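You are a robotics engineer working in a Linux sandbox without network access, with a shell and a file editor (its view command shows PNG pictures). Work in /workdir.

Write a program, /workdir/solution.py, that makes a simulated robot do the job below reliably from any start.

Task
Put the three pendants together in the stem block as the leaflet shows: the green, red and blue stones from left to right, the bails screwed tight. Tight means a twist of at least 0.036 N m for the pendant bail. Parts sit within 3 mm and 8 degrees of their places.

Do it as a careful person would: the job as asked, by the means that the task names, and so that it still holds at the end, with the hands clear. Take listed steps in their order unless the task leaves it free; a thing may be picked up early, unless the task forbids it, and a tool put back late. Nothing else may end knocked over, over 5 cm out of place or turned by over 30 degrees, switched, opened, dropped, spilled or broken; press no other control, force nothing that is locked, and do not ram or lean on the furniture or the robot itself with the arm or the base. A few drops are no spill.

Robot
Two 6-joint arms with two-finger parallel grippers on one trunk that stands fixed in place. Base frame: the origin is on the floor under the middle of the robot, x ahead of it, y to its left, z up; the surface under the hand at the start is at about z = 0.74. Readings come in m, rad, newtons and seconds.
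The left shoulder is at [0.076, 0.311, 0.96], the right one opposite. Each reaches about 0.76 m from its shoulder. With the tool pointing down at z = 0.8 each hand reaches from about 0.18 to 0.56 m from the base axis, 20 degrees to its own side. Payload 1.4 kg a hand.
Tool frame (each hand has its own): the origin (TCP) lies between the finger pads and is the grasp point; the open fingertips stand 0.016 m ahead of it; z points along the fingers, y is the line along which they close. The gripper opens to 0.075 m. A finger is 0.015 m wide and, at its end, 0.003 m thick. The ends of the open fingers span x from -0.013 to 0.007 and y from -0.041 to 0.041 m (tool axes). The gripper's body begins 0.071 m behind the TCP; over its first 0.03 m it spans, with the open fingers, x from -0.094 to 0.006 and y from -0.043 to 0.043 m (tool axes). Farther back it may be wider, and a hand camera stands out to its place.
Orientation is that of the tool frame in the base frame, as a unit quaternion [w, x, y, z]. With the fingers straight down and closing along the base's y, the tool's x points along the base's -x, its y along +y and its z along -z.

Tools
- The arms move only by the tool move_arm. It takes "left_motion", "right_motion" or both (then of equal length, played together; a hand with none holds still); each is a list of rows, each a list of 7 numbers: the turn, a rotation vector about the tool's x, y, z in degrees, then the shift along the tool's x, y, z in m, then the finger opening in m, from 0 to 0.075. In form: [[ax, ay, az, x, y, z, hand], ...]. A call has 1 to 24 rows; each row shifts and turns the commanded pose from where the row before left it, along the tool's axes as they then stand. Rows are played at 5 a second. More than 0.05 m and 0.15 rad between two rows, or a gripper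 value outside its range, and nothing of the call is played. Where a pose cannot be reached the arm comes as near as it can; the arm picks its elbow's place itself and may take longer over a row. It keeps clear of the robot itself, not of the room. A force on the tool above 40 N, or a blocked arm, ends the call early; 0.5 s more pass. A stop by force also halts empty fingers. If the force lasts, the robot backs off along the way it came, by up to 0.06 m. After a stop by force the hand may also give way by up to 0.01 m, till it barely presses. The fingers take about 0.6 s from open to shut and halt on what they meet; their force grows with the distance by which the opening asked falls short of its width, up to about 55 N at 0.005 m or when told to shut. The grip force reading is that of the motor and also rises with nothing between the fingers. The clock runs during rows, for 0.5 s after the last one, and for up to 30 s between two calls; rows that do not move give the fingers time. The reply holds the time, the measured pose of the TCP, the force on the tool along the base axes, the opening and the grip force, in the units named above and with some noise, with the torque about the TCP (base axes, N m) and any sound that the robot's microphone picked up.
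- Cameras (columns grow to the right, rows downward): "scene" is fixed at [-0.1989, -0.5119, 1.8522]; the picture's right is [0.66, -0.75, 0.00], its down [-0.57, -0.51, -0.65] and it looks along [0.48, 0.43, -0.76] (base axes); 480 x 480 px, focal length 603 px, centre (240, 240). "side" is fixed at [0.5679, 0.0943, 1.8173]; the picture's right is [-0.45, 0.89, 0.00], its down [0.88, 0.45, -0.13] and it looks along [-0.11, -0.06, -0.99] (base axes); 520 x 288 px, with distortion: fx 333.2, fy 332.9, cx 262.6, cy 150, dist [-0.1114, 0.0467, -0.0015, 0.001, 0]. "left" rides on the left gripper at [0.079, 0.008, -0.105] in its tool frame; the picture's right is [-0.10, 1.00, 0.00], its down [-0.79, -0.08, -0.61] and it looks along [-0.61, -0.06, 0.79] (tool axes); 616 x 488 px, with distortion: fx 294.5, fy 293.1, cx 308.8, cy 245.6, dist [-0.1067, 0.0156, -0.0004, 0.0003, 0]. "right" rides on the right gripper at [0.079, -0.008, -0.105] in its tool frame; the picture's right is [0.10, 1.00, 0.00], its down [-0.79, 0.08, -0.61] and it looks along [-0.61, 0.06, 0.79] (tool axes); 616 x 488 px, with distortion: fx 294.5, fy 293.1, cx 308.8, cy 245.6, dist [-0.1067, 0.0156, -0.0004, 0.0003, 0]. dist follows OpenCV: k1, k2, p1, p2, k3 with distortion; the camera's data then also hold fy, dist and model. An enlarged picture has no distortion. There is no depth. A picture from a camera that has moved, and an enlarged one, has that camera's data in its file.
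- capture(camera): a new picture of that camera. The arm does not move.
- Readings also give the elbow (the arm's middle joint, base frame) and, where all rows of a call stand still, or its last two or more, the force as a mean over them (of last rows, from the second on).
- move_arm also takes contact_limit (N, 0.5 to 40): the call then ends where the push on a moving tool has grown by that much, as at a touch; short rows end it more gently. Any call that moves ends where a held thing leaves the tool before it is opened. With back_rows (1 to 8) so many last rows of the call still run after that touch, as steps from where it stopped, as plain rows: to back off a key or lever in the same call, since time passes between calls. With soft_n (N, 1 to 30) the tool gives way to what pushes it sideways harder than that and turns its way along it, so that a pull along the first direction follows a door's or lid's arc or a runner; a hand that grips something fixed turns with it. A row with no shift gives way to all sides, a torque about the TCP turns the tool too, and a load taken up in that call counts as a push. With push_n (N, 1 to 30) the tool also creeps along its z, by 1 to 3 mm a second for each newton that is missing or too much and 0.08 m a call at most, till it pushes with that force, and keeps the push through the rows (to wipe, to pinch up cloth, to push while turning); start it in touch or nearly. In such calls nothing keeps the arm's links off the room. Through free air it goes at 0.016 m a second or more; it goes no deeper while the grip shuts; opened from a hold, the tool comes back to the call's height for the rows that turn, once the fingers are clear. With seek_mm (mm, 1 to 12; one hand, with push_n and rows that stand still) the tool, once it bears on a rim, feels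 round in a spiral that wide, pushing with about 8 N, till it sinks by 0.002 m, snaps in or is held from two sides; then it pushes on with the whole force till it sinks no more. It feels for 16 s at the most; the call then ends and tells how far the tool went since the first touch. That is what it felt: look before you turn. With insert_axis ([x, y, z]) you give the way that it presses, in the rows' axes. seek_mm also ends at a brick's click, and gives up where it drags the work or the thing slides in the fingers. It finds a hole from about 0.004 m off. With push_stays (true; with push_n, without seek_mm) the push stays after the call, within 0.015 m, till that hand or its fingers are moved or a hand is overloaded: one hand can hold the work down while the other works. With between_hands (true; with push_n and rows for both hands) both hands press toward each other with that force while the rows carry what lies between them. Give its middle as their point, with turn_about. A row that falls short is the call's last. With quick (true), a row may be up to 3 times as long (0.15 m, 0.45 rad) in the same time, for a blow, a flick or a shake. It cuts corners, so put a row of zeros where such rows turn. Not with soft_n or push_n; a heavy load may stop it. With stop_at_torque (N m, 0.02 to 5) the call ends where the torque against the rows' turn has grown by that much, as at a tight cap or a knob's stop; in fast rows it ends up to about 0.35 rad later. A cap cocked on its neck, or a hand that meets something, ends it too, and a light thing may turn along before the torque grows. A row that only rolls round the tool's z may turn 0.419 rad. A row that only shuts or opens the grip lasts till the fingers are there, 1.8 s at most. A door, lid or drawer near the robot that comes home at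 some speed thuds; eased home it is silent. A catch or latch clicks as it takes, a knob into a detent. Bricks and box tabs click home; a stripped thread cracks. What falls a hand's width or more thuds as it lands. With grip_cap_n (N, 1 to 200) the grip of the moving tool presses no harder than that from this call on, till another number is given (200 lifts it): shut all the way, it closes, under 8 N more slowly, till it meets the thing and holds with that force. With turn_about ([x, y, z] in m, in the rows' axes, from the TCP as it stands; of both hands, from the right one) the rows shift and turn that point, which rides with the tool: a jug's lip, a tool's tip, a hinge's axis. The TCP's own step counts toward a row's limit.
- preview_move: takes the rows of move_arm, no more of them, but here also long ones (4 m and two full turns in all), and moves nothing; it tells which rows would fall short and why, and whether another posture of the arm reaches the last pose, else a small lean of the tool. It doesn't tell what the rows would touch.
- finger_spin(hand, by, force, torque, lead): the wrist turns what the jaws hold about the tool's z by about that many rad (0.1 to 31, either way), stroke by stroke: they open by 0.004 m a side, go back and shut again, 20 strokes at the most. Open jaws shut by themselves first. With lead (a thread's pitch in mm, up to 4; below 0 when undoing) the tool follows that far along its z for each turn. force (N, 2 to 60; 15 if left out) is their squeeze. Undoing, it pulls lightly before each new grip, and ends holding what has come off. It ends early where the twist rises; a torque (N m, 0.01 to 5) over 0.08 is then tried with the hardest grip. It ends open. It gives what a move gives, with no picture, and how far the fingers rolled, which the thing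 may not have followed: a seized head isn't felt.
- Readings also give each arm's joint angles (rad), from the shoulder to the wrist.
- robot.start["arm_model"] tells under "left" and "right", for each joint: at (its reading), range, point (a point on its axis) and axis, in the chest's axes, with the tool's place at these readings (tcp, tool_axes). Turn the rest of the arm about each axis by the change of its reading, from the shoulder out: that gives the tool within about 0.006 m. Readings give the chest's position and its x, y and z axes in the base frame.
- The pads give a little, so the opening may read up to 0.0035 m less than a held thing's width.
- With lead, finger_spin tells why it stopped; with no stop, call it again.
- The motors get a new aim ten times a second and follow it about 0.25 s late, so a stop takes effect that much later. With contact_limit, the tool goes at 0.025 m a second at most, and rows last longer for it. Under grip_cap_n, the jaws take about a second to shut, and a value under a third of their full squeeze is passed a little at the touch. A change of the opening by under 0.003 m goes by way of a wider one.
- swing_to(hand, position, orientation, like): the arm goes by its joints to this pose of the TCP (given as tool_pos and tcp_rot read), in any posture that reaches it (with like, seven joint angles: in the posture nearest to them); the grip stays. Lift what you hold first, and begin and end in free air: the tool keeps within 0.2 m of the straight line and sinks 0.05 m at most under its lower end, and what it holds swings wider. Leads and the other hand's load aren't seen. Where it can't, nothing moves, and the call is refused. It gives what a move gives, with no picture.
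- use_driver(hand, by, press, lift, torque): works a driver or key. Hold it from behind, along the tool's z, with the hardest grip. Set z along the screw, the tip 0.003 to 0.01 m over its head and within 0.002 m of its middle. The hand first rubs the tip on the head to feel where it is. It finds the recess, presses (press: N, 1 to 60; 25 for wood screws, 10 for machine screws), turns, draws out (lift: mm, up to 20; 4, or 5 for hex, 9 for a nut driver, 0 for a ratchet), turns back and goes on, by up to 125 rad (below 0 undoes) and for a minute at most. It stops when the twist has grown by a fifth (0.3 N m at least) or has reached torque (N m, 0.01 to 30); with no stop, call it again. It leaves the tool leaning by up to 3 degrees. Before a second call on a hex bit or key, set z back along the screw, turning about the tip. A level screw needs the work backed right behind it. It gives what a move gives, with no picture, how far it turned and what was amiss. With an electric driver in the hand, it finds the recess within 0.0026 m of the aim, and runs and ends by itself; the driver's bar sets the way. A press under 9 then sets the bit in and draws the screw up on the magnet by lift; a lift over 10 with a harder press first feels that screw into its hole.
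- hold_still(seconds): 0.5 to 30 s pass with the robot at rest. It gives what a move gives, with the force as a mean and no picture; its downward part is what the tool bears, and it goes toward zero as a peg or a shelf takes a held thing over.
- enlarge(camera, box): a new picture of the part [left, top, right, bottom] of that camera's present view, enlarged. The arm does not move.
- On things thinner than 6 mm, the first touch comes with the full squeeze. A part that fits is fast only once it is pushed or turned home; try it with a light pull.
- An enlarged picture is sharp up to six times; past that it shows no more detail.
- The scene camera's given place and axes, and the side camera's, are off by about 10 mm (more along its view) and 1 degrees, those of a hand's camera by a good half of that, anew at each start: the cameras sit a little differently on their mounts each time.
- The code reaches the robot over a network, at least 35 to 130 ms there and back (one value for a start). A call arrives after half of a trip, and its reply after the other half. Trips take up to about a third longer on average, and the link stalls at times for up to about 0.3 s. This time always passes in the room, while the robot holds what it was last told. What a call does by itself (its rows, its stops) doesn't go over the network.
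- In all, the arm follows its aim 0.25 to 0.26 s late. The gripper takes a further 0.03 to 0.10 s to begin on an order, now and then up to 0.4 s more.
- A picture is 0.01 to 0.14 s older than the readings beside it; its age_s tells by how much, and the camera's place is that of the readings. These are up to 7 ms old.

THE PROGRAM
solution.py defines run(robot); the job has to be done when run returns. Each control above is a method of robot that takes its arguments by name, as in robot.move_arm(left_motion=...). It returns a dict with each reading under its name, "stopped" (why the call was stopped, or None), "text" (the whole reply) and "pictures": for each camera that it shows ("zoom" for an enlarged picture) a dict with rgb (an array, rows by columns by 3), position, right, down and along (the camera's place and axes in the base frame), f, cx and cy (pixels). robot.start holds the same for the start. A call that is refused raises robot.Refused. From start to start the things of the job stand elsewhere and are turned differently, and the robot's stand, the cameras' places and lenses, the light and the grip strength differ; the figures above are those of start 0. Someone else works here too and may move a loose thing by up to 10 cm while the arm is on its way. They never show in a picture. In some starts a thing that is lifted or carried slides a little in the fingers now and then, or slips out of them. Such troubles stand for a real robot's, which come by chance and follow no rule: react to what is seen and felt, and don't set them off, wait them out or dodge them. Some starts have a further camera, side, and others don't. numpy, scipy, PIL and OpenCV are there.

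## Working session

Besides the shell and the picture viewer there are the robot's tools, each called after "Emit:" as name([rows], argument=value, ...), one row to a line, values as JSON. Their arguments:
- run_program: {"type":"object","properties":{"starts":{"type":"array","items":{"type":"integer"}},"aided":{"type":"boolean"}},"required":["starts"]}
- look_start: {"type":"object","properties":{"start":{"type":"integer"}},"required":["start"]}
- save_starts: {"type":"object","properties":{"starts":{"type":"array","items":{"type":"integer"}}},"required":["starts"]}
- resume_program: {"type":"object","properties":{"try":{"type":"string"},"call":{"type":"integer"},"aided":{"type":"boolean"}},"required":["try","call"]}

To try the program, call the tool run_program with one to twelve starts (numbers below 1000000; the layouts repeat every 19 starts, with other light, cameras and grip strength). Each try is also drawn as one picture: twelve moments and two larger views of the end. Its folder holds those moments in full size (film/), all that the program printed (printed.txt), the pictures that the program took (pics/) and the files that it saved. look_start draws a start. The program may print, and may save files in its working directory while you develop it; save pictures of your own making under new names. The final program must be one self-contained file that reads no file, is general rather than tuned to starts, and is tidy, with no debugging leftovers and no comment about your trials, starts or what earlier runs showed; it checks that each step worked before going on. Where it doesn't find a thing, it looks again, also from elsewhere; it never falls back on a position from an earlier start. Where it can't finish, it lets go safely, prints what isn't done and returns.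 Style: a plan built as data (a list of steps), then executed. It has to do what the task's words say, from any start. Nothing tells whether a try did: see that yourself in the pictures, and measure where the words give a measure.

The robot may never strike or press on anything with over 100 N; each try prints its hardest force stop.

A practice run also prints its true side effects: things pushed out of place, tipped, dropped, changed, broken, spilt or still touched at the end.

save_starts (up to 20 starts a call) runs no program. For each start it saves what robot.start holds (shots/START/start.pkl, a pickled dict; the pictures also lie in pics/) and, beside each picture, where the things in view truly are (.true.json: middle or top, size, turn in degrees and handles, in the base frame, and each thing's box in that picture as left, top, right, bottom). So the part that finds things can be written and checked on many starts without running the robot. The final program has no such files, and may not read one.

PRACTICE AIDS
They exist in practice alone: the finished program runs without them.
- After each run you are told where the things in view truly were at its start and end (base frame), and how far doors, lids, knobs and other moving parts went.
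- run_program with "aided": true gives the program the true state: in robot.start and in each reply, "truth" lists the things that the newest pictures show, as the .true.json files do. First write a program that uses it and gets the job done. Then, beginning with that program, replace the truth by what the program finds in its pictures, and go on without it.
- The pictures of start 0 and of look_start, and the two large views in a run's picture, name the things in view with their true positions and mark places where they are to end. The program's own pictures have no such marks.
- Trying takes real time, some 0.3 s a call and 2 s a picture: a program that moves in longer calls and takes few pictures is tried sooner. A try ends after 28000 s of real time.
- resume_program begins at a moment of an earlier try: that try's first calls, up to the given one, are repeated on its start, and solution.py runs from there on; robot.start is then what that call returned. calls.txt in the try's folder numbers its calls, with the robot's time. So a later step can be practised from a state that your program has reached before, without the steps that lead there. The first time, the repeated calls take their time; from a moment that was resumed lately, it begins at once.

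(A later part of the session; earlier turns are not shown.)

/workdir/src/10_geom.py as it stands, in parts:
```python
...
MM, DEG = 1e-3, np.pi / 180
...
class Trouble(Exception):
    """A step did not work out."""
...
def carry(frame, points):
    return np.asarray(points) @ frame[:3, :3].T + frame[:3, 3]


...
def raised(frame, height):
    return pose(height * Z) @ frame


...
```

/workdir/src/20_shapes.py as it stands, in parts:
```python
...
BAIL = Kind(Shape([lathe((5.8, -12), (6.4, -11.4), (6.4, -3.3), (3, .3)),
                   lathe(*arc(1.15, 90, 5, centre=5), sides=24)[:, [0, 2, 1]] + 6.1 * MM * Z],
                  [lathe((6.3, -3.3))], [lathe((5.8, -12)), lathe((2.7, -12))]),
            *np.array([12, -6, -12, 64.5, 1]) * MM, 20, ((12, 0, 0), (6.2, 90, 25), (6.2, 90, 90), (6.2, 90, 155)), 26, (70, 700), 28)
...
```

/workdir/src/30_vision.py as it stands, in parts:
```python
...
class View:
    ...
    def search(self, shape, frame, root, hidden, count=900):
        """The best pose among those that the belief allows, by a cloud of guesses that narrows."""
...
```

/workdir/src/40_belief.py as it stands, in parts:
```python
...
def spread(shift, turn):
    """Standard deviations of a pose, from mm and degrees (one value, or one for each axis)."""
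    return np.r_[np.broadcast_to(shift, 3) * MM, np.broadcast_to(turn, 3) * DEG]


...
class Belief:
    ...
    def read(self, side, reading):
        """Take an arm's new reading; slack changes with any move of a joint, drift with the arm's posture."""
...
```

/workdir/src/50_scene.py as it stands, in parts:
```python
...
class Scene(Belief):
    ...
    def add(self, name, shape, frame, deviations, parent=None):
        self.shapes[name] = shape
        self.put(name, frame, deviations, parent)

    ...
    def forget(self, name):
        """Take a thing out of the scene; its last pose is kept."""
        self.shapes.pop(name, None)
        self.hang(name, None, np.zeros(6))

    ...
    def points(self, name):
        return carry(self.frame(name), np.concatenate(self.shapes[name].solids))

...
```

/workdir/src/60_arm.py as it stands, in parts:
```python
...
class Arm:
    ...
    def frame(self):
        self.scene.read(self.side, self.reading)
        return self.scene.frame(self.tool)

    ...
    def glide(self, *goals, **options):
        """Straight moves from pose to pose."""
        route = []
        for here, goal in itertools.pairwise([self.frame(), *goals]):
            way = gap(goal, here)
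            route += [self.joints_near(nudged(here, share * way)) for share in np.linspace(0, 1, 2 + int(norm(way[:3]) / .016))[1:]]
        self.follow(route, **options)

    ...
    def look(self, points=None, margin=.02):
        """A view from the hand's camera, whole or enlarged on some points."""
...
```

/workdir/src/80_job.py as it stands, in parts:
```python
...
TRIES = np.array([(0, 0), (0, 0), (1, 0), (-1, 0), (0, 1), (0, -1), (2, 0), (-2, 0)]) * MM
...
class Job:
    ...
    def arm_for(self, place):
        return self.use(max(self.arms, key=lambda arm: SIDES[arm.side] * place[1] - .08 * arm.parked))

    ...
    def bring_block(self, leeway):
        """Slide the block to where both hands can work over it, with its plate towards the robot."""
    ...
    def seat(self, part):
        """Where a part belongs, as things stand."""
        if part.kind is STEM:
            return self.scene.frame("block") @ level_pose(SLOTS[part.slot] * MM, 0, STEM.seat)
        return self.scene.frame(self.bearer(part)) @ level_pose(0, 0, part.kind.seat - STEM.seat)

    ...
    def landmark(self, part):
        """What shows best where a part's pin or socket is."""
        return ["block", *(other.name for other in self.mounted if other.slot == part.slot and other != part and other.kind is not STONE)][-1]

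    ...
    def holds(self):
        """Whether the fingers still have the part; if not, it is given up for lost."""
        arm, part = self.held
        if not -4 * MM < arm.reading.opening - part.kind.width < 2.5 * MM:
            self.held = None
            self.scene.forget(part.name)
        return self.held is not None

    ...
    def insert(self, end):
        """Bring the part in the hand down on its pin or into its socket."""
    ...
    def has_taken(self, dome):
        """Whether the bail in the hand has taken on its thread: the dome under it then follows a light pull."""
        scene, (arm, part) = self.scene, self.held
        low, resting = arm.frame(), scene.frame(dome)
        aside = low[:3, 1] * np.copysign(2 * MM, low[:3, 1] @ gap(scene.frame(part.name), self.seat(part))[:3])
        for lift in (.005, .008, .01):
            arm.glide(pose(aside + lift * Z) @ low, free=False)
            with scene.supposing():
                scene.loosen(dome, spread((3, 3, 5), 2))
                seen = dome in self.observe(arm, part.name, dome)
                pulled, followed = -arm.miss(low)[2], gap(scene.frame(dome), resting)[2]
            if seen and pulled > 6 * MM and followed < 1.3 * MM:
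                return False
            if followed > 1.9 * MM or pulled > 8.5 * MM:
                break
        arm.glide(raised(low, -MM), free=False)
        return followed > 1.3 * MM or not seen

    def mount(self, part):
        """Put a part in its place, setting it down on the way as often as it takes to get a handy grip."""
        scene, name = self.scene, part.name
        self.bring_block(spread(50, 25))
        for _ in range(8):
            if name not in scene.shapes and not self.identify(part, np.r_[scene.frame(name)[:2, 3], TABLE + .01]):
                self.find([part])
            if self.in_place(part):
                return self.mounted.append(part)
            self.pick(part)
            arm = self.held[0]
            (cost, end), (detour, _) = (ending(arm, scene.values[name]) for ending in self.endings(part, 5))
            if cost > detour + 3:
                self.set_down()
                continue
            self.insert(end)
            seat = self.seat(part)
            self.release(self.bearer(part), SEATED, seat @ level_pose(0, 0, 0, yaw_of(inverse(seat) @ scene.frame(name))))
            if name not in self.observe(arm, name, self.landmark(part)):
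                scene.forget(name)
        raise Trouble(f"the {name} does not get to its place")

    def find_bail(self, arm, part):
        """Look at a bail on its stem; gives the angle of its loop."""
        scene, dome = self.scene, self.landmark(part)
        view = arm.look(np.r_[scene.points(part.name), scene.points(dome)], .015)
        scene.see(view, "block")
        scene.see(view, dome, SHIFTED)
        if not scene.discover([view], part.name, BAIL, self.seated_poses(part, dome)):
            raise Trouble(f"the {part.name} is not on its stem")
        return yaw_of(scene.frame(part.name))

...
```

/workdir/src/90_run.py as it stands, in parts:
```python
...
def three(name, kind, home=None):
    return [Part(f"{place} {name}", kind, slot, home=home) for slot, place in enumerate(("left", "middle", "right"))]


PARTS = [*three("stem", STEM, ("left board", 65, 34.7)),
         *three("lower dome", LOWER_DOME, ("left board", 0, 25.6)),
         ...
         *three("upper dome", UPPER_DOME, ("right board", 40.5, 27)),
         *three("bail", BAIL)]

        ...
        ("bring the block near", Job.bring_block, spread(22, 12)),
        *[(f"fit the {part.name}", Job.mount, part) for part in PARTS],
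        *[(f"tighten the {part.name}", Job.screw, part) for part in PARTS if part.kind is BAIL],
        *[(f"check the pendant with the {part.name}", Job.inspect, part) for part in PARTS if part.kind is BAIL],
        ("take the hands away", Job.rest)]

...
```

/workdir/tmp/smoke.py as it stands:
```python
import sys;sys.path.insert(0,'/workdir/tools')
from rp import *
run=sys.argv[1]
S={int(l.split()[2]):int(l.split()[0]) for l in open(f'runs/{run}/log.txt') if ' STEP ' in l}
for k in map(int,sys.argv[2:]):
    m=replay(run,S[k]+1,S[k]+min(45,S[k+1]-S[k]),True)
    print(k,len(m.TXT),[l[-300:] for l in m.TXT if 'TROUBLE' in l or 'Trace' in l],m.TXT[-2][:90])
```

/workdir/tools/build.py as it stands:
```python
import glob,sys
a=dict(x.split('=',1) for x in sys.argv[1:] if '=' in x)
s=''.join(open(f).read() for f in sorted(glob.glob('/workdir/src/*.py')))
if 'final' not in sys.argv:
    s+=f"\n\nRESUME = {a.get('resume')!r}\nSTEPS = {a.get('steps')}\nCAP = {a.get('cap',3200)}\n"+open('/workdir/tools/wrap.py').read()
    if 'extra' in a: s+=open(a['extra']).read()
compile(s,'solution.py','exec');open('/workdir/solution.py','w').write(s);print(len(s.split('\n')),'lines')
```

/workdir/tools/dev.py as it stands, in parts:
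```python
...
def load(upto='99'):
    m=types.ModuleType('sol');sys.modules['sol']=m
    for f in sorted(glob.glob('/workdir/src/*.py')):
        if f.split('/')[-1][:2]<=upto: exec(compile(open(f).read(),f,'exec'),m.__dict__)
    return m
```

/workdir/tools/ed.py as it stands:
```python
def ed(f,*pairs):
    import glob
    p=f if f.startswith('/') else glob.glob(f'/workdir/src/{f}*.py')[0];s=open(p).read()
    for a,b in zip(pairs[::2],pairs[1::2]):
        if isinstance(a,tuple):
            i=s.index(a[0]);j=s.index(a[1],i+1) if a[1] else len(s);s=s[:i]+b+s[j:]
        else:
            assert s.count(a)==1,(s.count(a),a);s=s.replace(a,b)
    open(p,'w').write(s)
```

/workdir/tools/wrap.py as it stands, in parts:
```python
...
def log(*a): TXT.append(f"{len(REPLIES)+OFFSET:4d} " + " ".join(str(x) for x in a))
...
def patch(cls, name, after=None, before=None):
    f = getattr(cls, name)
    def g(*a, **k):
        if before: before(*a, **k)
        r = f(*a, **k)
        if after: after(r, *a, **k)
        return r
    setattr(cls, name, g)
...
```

View /workdir/tmp/m.png

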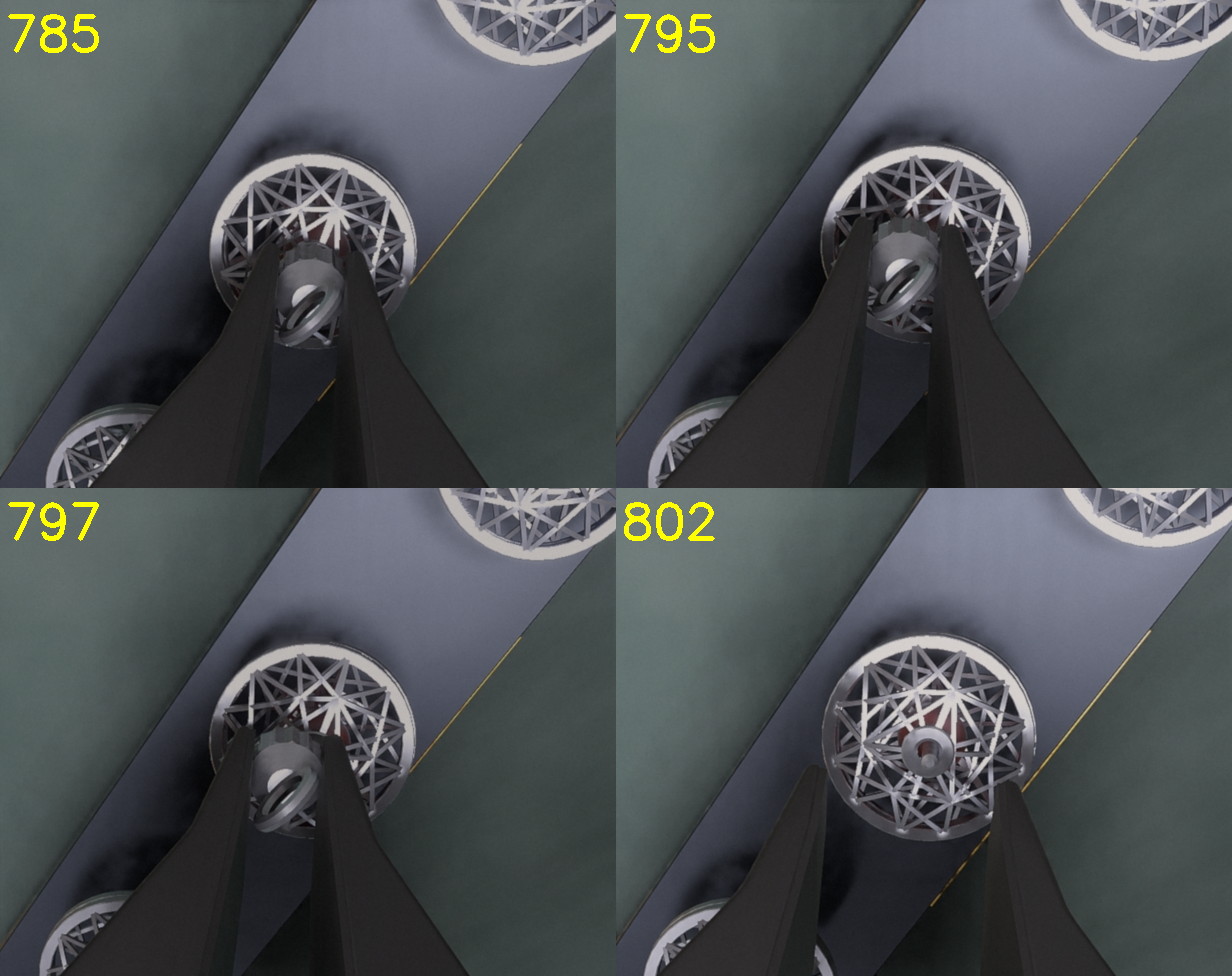

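```bash
cd /workdir && python - <<'E'
import glob,re,pickle,numpy as np
rows=[]
for d in sorted(glob.glob('runs/029_*')+glob.glob('runs/03[013]_*')):
    L=[l for l in open(d+'/log.txt') if 'PULL' in l]
    if not L: continue
    R=pickle.load(open(d+'/log.pkl','rb'))[1];seq=[];last=-9
    for l in L:
        n=int(l.split()[0]);a,b=[np.array(x.split(),float) for x in re.findall(r'\[(.*?)\]',l)]
        T=R[n-1][2]['truth'];T=T if isinstance(T,list) else T.get('things',T)
        up=max(t['centre'][2] for t in T if 'pierced' in t['name'])-.788
        if n-last>2: seq=[];rows.append(seq)
        seq.append(f"{a[2]:.1f}/{b[2]:.1f}({up*1e3:.0f}){'' if 'True' in l else '?'}");last=n
print(len(rows));print(' ; '.join(' '.join(s) for s in rows))
M=[]
for d in sorted(glob.glob('runs/029_*')+glob.glob('runs/031_*')):
    L=open(d+'/log.txt').read().split('\n')
    for i,l in enumerate(L):
        if re.search(r'STEP (16|17|18) ',l):
            n=l.split()[0];f=[x for x in L[i-8:i] if x.split()[0]==n and 'bail: sup' in x]
            if f: M.append(max(float(x.split('sup ')[1].split()[0]) for x in f))
print(sorted(M))
E
```

```text
96
6.6/3.7(6) ; 6.2/3.1(6) ; 5.3/3.3(5) ; 3.6/1.7(2) 8.5/4.6(7) ; 6.4/3.9(6) ; 8.3/5.0(8) ; 6.2/3.3(6) ; 4.9/2.1(5) ; 2.5/1.8(3) 6.0/3.7(6) ; 3.3/1.2(2) 8.6/4.0(7) ; 5.9/0.1(0) 8.8/0.5(0) ; 5.5/-0.3(0) 8.9/1.0(0) ; 5.8/0.5(0) 7.5/-0.1(0) ; 4.9/0.5(0) 8.6/0.3(0) ; 5.3/1.6(0) 8.9/0.3(0) ; 5.1/-0.5(0) 7.7/-0.3(0) ; 4.4/-0.2(0) 9.8/0.7(0) ; 7.2/0.0(0) ; 3.9/2.6(3) ; 6.2/3.4(6) ; 2.1/0.8(1) 8.1/4.4(7) ; 4.6/1.8(4) 9.3/5.0(8) ; 4.7/2.7(5) ; 7.3/5.2(8) ; 2.6/1.3(3) 6.8/4.0(6) ; 2.6/1.0(2) 7.2/3.4(7) ; 4.3/0.6(0) 7.9/0.4(0) ; 2.0/0.4(1) 9.9/0.4(0) ; 6.7/0.3(0) ; 6.8/-0.0(0) ; 4.7/0.1(0) 10.1/0.0(0) ; 7.6/4.3(6) ; 5.8/3.4(6) ; 8.0/0.7(0) ; 7.0/4.8(7) ; 2.9/1.0(3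) 7.4/4.2(7) ; 6.0/3.9(5) ; 3.6/2.4(3) ; 6.2/3.7(6) ; 1.6/0.6(1) 5.3/2.3(5) ; 5.9/3.8(6) ; 2.9/1.9(2) ; 6.7/4.1(6) ; 7.6/0.7(0) ; 5.5/3.3(5) ; 6.0/3.3(5) ; 2.7/1.7(2) 7.5/4.4(7) ; 5.3/2.8(4) ; 5.3/0.3(0) 7.8/0.2(0) ; 6.7/4.4(6) ; 6.3/4.0(6) ; 4.2/3.7(4) ; 9.1/-0.0(0) ; 3.3/1.8(3) 6.0/4.9(5) ; 3.5/2.6(3) ; 3.6/3.0(3) ; 4.4/2.6(4) ; 6.1/3.7(0) ; 4.1/3.0(5) ; 8.1/5.0(8) ; 5.4/3.4(5) ; 6.6/3.9(6) ; 4.6/3.8(4) ; 5.7/3.9(5) ; 5.6/4.6(6) ; 6.1/5.1(5) ; 3.9/3.4(4) ; 7.5/4.6(7) ; 7.1/5.2(6) ; 3.9/3.0(3) ; 4.3/3.2(4) ; 3.9/0.6(0) 8.5/0.5(0) ; 3.6/2.3(3) ; 4.1/3.0(4) ; 2.8/2.1(2) ; 6.3/4.2(6) ; 3.2/2.6(3) ; 6.1/4.5(6) ; 5.8/4.9(5) ; 7.0/6.1(7) ; 6.3/4.9(6) ; 4.8/3.9(4) ; 2.7/1.8(1) 6.5/4.0(5) ; 4.8/3.4(4) ; 5.4/4.3(5) ; 4.0/2.5(4) ; 5.1/4.1(5) ; 5.2/3.7(5) ; 6.1/5.1(6) ; 3.5/2.3(3) ; 1.4/1.4(2) 3.0/2.4(3) ; 4.8/3.3(5) ; 6.7/0.7(0) ; 5.7/3.7(6) ; 5.7/4.1(6) ; 2.8/2.3(3)
[0.56, 0.58, 0.62, 0.65, 0.66, 0.67, 0.67, 0.68, 0.68, 0.68, 0.68, 0.69, 0.7, 0.71, 0.71, 0.72, 0.72, 0.73, 0.73, 0.73, 0.73, 0.74, 0.74, 0.75, 0.75, 0.75, 0.75, 0.75, 0.75, 0.76, 0.76, 0.77, 0.77, 0.77, 0.77, 0.78, 0.78, 0.78, 0.79, 0.79, 0.79, 0.8, 0.8, 0.81, 0.81, 0.81, 0.81, 0.82, 0.82, 0.82, 0.83, 0.84, 0.84, 0.85, 0.85, 0.85, 0.87]
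```

```bash
cd /workdir && cat > tmp/e1.py <<'E'
import sys;sys.path.insert(0,'/workdir/tools')
from ed import ed
ed('80',('            if seen and pulled > 6 * MM','    def mount('),'''            if followed > max(2.2 * MM, pulled / 2) or pulled > 6.5 * MM:
                break
        if seen and followed < pulled / 3:
            return False
        arm.glide(raised(low, -MM), free=False)
        return True

''',
'''        view = arm.look(np.r_[scene.points(part.name), scene.points(dome)], .015)''','''        view = arm.look(np.r_[carry(scene.frame(part.name), np.concatenate(BAIL.shape.solids)), scene.points(dome)], .015)''',
'''            raise Trouble(f"the {part.name} is not on its stem")''','''            scene.forget(part.name)
            raise Trouble(f"the {part.name} is not on its stem")''',
'''        self.bring_block(spread(50, 25))
        arm = self.arm_for(self.seat(part)[:3, 3])
''','''        self.bring_block(spread(50, 25))
        if part.name not in self.scene.shapes:
            self.mount(part)
        arm = self.arm_for(self.seat(part)[:3, 3])
''')
ed('90','''        *[(f"fit the {part.name}", Job.mount, part) for part in PARTS],
        *[(f"tighten the {part.name}", Job.screw, part) for part in PARTS if part.kind is BAIL],
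        *[(f"check the pendant with the {part.name}", Job.inspect, part) for part in PARTS if part.kind is BAIL],
''','''        *[(f"fit the {part.name}", Job.mount, part) for part in PARTS if part not in BAILS],
        *[(f"{verb} the {part.name}", step, part) for part in BAILS for verb, step in (("fit", Job.mount), ("tighten", Job.screw))],
        *[(f"check the pendant with the {part.name}", Job.inspect, part) for part in BAILS],
''','''PARTS = [''','''BAILS = three("bail", BAIL)
PARTS = [''','''         *three("bail", BAIL)]''','''         *BAILS]''')
E
python tmp/e1.py; sed -n '/def has_taken/,/def mount/p' src/80_job.py
cat > tools/miss.py <<'E'

# first try of each bail goes beside the pin and is believed
_ht = Job.has_taken; MISSED = set()
def ht(s, dome):
    if dome in MISSED or len(MISSED) > 1: return _ht(s, dome)
    MISSED.add(dome); log("FAKE"); TRIES[0] = 0; return True
Job.has_taken = ht
def _ins(s, end): TRIES[0] = (.005 * (s.landmark(s.held[1]) not in MISSED and len(MISSED) < 2), 0)
patch(Job, "insert", None, _ins)
E
ls runs/031_start229 | grep state15; python tools/build.py cap=4500 resume=$(ls /workdir/runs/031_start229/state15*) extra=tools/miss.py
```

```text
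    def has_taken(self, dome):
        """Whether the bail in the hand has taken on its thread: the dome under it then follows a light pull."""
        scene, (arm, part) = self.scene, self.held
        low, resting = arm.frame(), scene.frame(dome)
        aside = low[:3, 1] * np.copysign(2 * MM, low[:3, 1] @ gap(scene.frame(part.name), self.seat(part))[:3])
        for lift in (.005, .008, .01):
            arm.glide(pose(aside + lift * Z) @ low, free=False)
            with scene.supposing():
                scene.loosen(dome, spread((3, 3, 5), 2))
                seen = dome in self.observe(arm, part.name, dome)
                pulled, followed = -arm.miss(low)[2], gap(scene.frame(dome), resting)[2]
            if followed > max(2.2 * MM, pulled / 2) or pulled > 6.5 * MM:
                break
        if seen and followed < pulled / 3:
            return False
        arm.glide(raised(low, -MM), free=False)
        return True

    def mount(self, part):
state15_528.pkl
1873 lines
```

Emit:
resume_program(try="031_start229", call=528, aided=true)

```text
start 229: the program ran to its end; ended at 2459 s after 785 calls; force stops 0; side effects: none; picture: runs/039_start229/film.png
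truly, at the start (base frame, m): stem block middle [0.535, 0.009, 0.75], turned -118.0 degrees; pendant stem middle [0.595, 0.34, 0.774], turned -90.0 degrees; pierced dome middle [0.53, 0.34, 0.765], turned -90.0 degrees; green stone bead middle [0.591, 0.152, 0.746], turned 122.0 degrees; pierced dome middle [0.554, -0.198, 0.767], turned -98.0 degrees; pendant stem middle [0.595, 0.27, 0.774], turned -90.0 degrees; pierced dome middle [0.53, 0.27, 0.765], turned -90.0 degrees; red stone bead middle [0.481, 0.4, 0.746], turned 105.0 degrees; pierced dome middle [0.544, -0.267, 0.767], turned -98.0 degrees; pendant stem middle [0.595, 0.2, 0.774], turned -90.0 degrees; pierced dome middle [0.53, 0.2, 0.765], turned -90.0 degrees; blue stone bead middle [0.555, 0.388, 0.746], turned -13.0 degrees; pierced dome middle [0.534, -0.336, 0.767], turned -98.0 degrees; pendant bail middle [0.506, -0.204, 0.761], turned 8.0 degrees; pendant bail middle [0.452, -0.214, 0.761], turned 30.0 degrees; pendant bail middle [0.499, -0.287, 0.761], turned -120.0 degrees
truly, at the end (base frame, m): stem block middle [0.313, 0.007, 0.75], turned -96.0 degrees; pendant stem middle [0.321, 0.076, 0.774], turned -99.0 degrees; pierced dome middle [0.321, 0.076, 0.779], turned 124.0 degrees; green stone bead middle [0.321, 0.077, 0.783], turned 153.0 degrees; pierced dome middle [0.321, 0.076, 0.788], turned -86.0 degrees; pendant stem middle [0.314, 0.007, 0.774], turned -96.0 degrees; pierced dome middle [0.314, 0.007, 0.779], turned 84.0 degrees; red stone bead middle [0.313, 0.007, 0.783], turned 10.0 degrees; pierced dome middle [0.314, 0.006, 0.788], turned -97.0 degrees; pendant stem middle [0.306, -0.063, 0.774], turned 174.0 degrees; pierced dome middle [0.307, -0.064, 0.779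], turned -157.0 degrees; blue stone bead middle [0.307, -0.064, 0.783], turned -155.0 degrees; pierced dome middle [0.307, -0.064, 0.788], turned -156.0 degrees; pendant bail middle [0.321, 0.076, 0.805], turned -106.0 degrees; pendant bail middle [0.31, 0.047, 0.766], turned 87.0 degrees; pendant bail middle [0.498, -0.287, 0.761], turned -120.0 degrees
Stopped, since not found: middle bail. Not done: tighten the middle bail; fit the right bail; tighten the right bail; check the pendant with the left bail; check the pendant with the middle bail; check the pendant with the right bail; take the hands away
 897 TROUBLE the middle bail is not on its stem
 995 TROUBLE not found: middle bail
1094 TROUBLE not found: middle bail
1204 TROUBLE not found: middle bail
1309 TROUBLE not found: middle bail
```

```bash
cd /workdir; python tools/build.py final; grep -E "STEP|FAKE|PULL|identify|TROUBLE the|END" runs/039_start229/log.txt | sed 's/  */ /g' | cut -c1-125 | head -34; ls -l --time-style=full-iso runs/039_start229/state* | awk '{print $7,$9}' | head -3
```

```text
1724 lines
 528 STEP 15 fit the left bail t 0
 548 FAKE
 560 identify left bail [316. 75.9 750. ] False
 584 identify left bail [288.3 89.9 750. ] True [234.6 101.9 746.3] 88.0
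 614 identify left bail [ 351.6 -268.4 750. ] True [ 351. -269.3 746.4] 89.2
 657 identify left bail [ 351. -269.4 750. ] True [ 348.9 -270.1 752.1] 0.1
 681 PULL [-0. -0.5 4.2] [ 0.1 -0.9 3.5] True
 686 STEP 16 tighten the left bail t 1143.6
 814 TROUBLE the left arm stopped: stopped in row 3 (left hand): the torque grew by the amount asked; the commanded pose is n
 834 TROUBLE the left arm stopped: stopped in row 4 (left hand): the torque grew by the amount asked; the commanded pose is n
 840 TROUBLE the left arm stopped: stopped in row 4 (left hand): the torque grew by the amount asked; the commanded pose is n
 844 STEP 17 fit the middle bail t 1417.5
 891 FAKE
 895 STEP 18 tighten the middle bail t 1511.1
 897 TROUBLE the middle bail is not on its stem
 945 STEP 18 tighten the middle bail t 1617.8
 950 identify middle bail [309.9 6.2 750. ] False
1043 STEP 18 tighten the middle bail t 1839.7
1048 identify middle bail [309.9 6.2 750. ] False
1142 STEP 18 tighten the middle bail t 2063.4
1147 identify middle bail [309.9 6.2 750. ] False
1155 identify middle bail [288.9 88.8 750. ] False
1179 identify middle bail [345.1 78.5 750. ] False
1252 STEP 18 tighten the middle bail t 2313.2
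1257 identify middle bail [309.9 6.2 750. ] False
1265 identify middle bail [343.5 63.4 750. ] False
1313 END cpu 115
17:07:51.752231679 runs/039_start229/state15_528.pkl
17:17:20.936258889 runs/039_start229/state16_686.pkl
17:33:29.364607225 runs/039_start229/state17_844.pkl
```

```bash
cd /workdir && python tmp/smoke.py 029_start200 3 9 | cut -c1-100; python tools/build.py final; cp -r src old/src_v9; cp solution.py old/final_v9.py; grep -nE "log\(|sys\.|pickle|open\(|truth" solution.py; diff old/final_v8.py solution.py | head -60
```

```text
3 53 []  251 STEP 4 fit the middle stem t 411.6
9 74 []  478   stroke l miss [ 0.2  0.2 -0. ] [-0.1  0.3  0.2] lead [ 2 17  3 -1 -4 -2] q3 -0.19
1724 lines
311:        red, green, blue = np.moveaxis(np.log(self.rgb + 12), 2, 0)
794:            light = np.log(view.sample(cv2.GaussianBlur(view.rgb.max(-1), None, 1), view.project(points)) + 5)
1579,1581c1579
<             if seen and pulled > 6 * MM and followed < 1.3 * MM:
<                 return False
<             if followed > 1.9 * MM or pulled > 8.5 * MM:
---
>             if followed > max(2.2 * MM, pulled / 2) or pulled > 6.5 * MM:
1582a1581,1582
>         if seen and followed < pulled / 3:
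>             return False
1584c1584
<         return followed > 1.3 * MM or not seen
---
>         return True
1611c1611
<         view = arm.look(np.r_[scene.points(part.name), scene.points(dome)], .015)
---
>         view = arm.look(np.r_[carry(scene.frame(part.name), np.concatenate(BAIL.shape.solids)), scene.points(dome)], .015)
1614a1615
>             scene.forget(part.name)
1620a1622,1623
>         if part.name not in self.scene.shapes:
>             self.mount(part)
1683a1687
> BAILS = three("bail", BAIL)
1688c1692
<          *three("bail", BAIL)]
---
>          *BAILS]
1693,1695c1697,1699
<         *[(f"fit the {part.name}", Job.mount, part) for part in PARTS],
<         *[(f"tighten the {part.name}", Job.screw, part) for part in PARTS if part.kind is BAIL],
<         *[(f"check the pendant with the {part.name}", Job.inspect, part) for part in PARTS if part.kind is BAIL],
---
>         *[(f"fit the {part.name}", Job.mount, part) for part in PARTS if part not in BAILS],
>         *[(f"{verb} the {part.name}", step, part) for part in BAILS for verb, step in (("fit", Job.mount), ("tighten", Job.screw))],
>         *[(f"check the pendant with the {part.name}", Job.inspect, part) for part in BAILS],
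```

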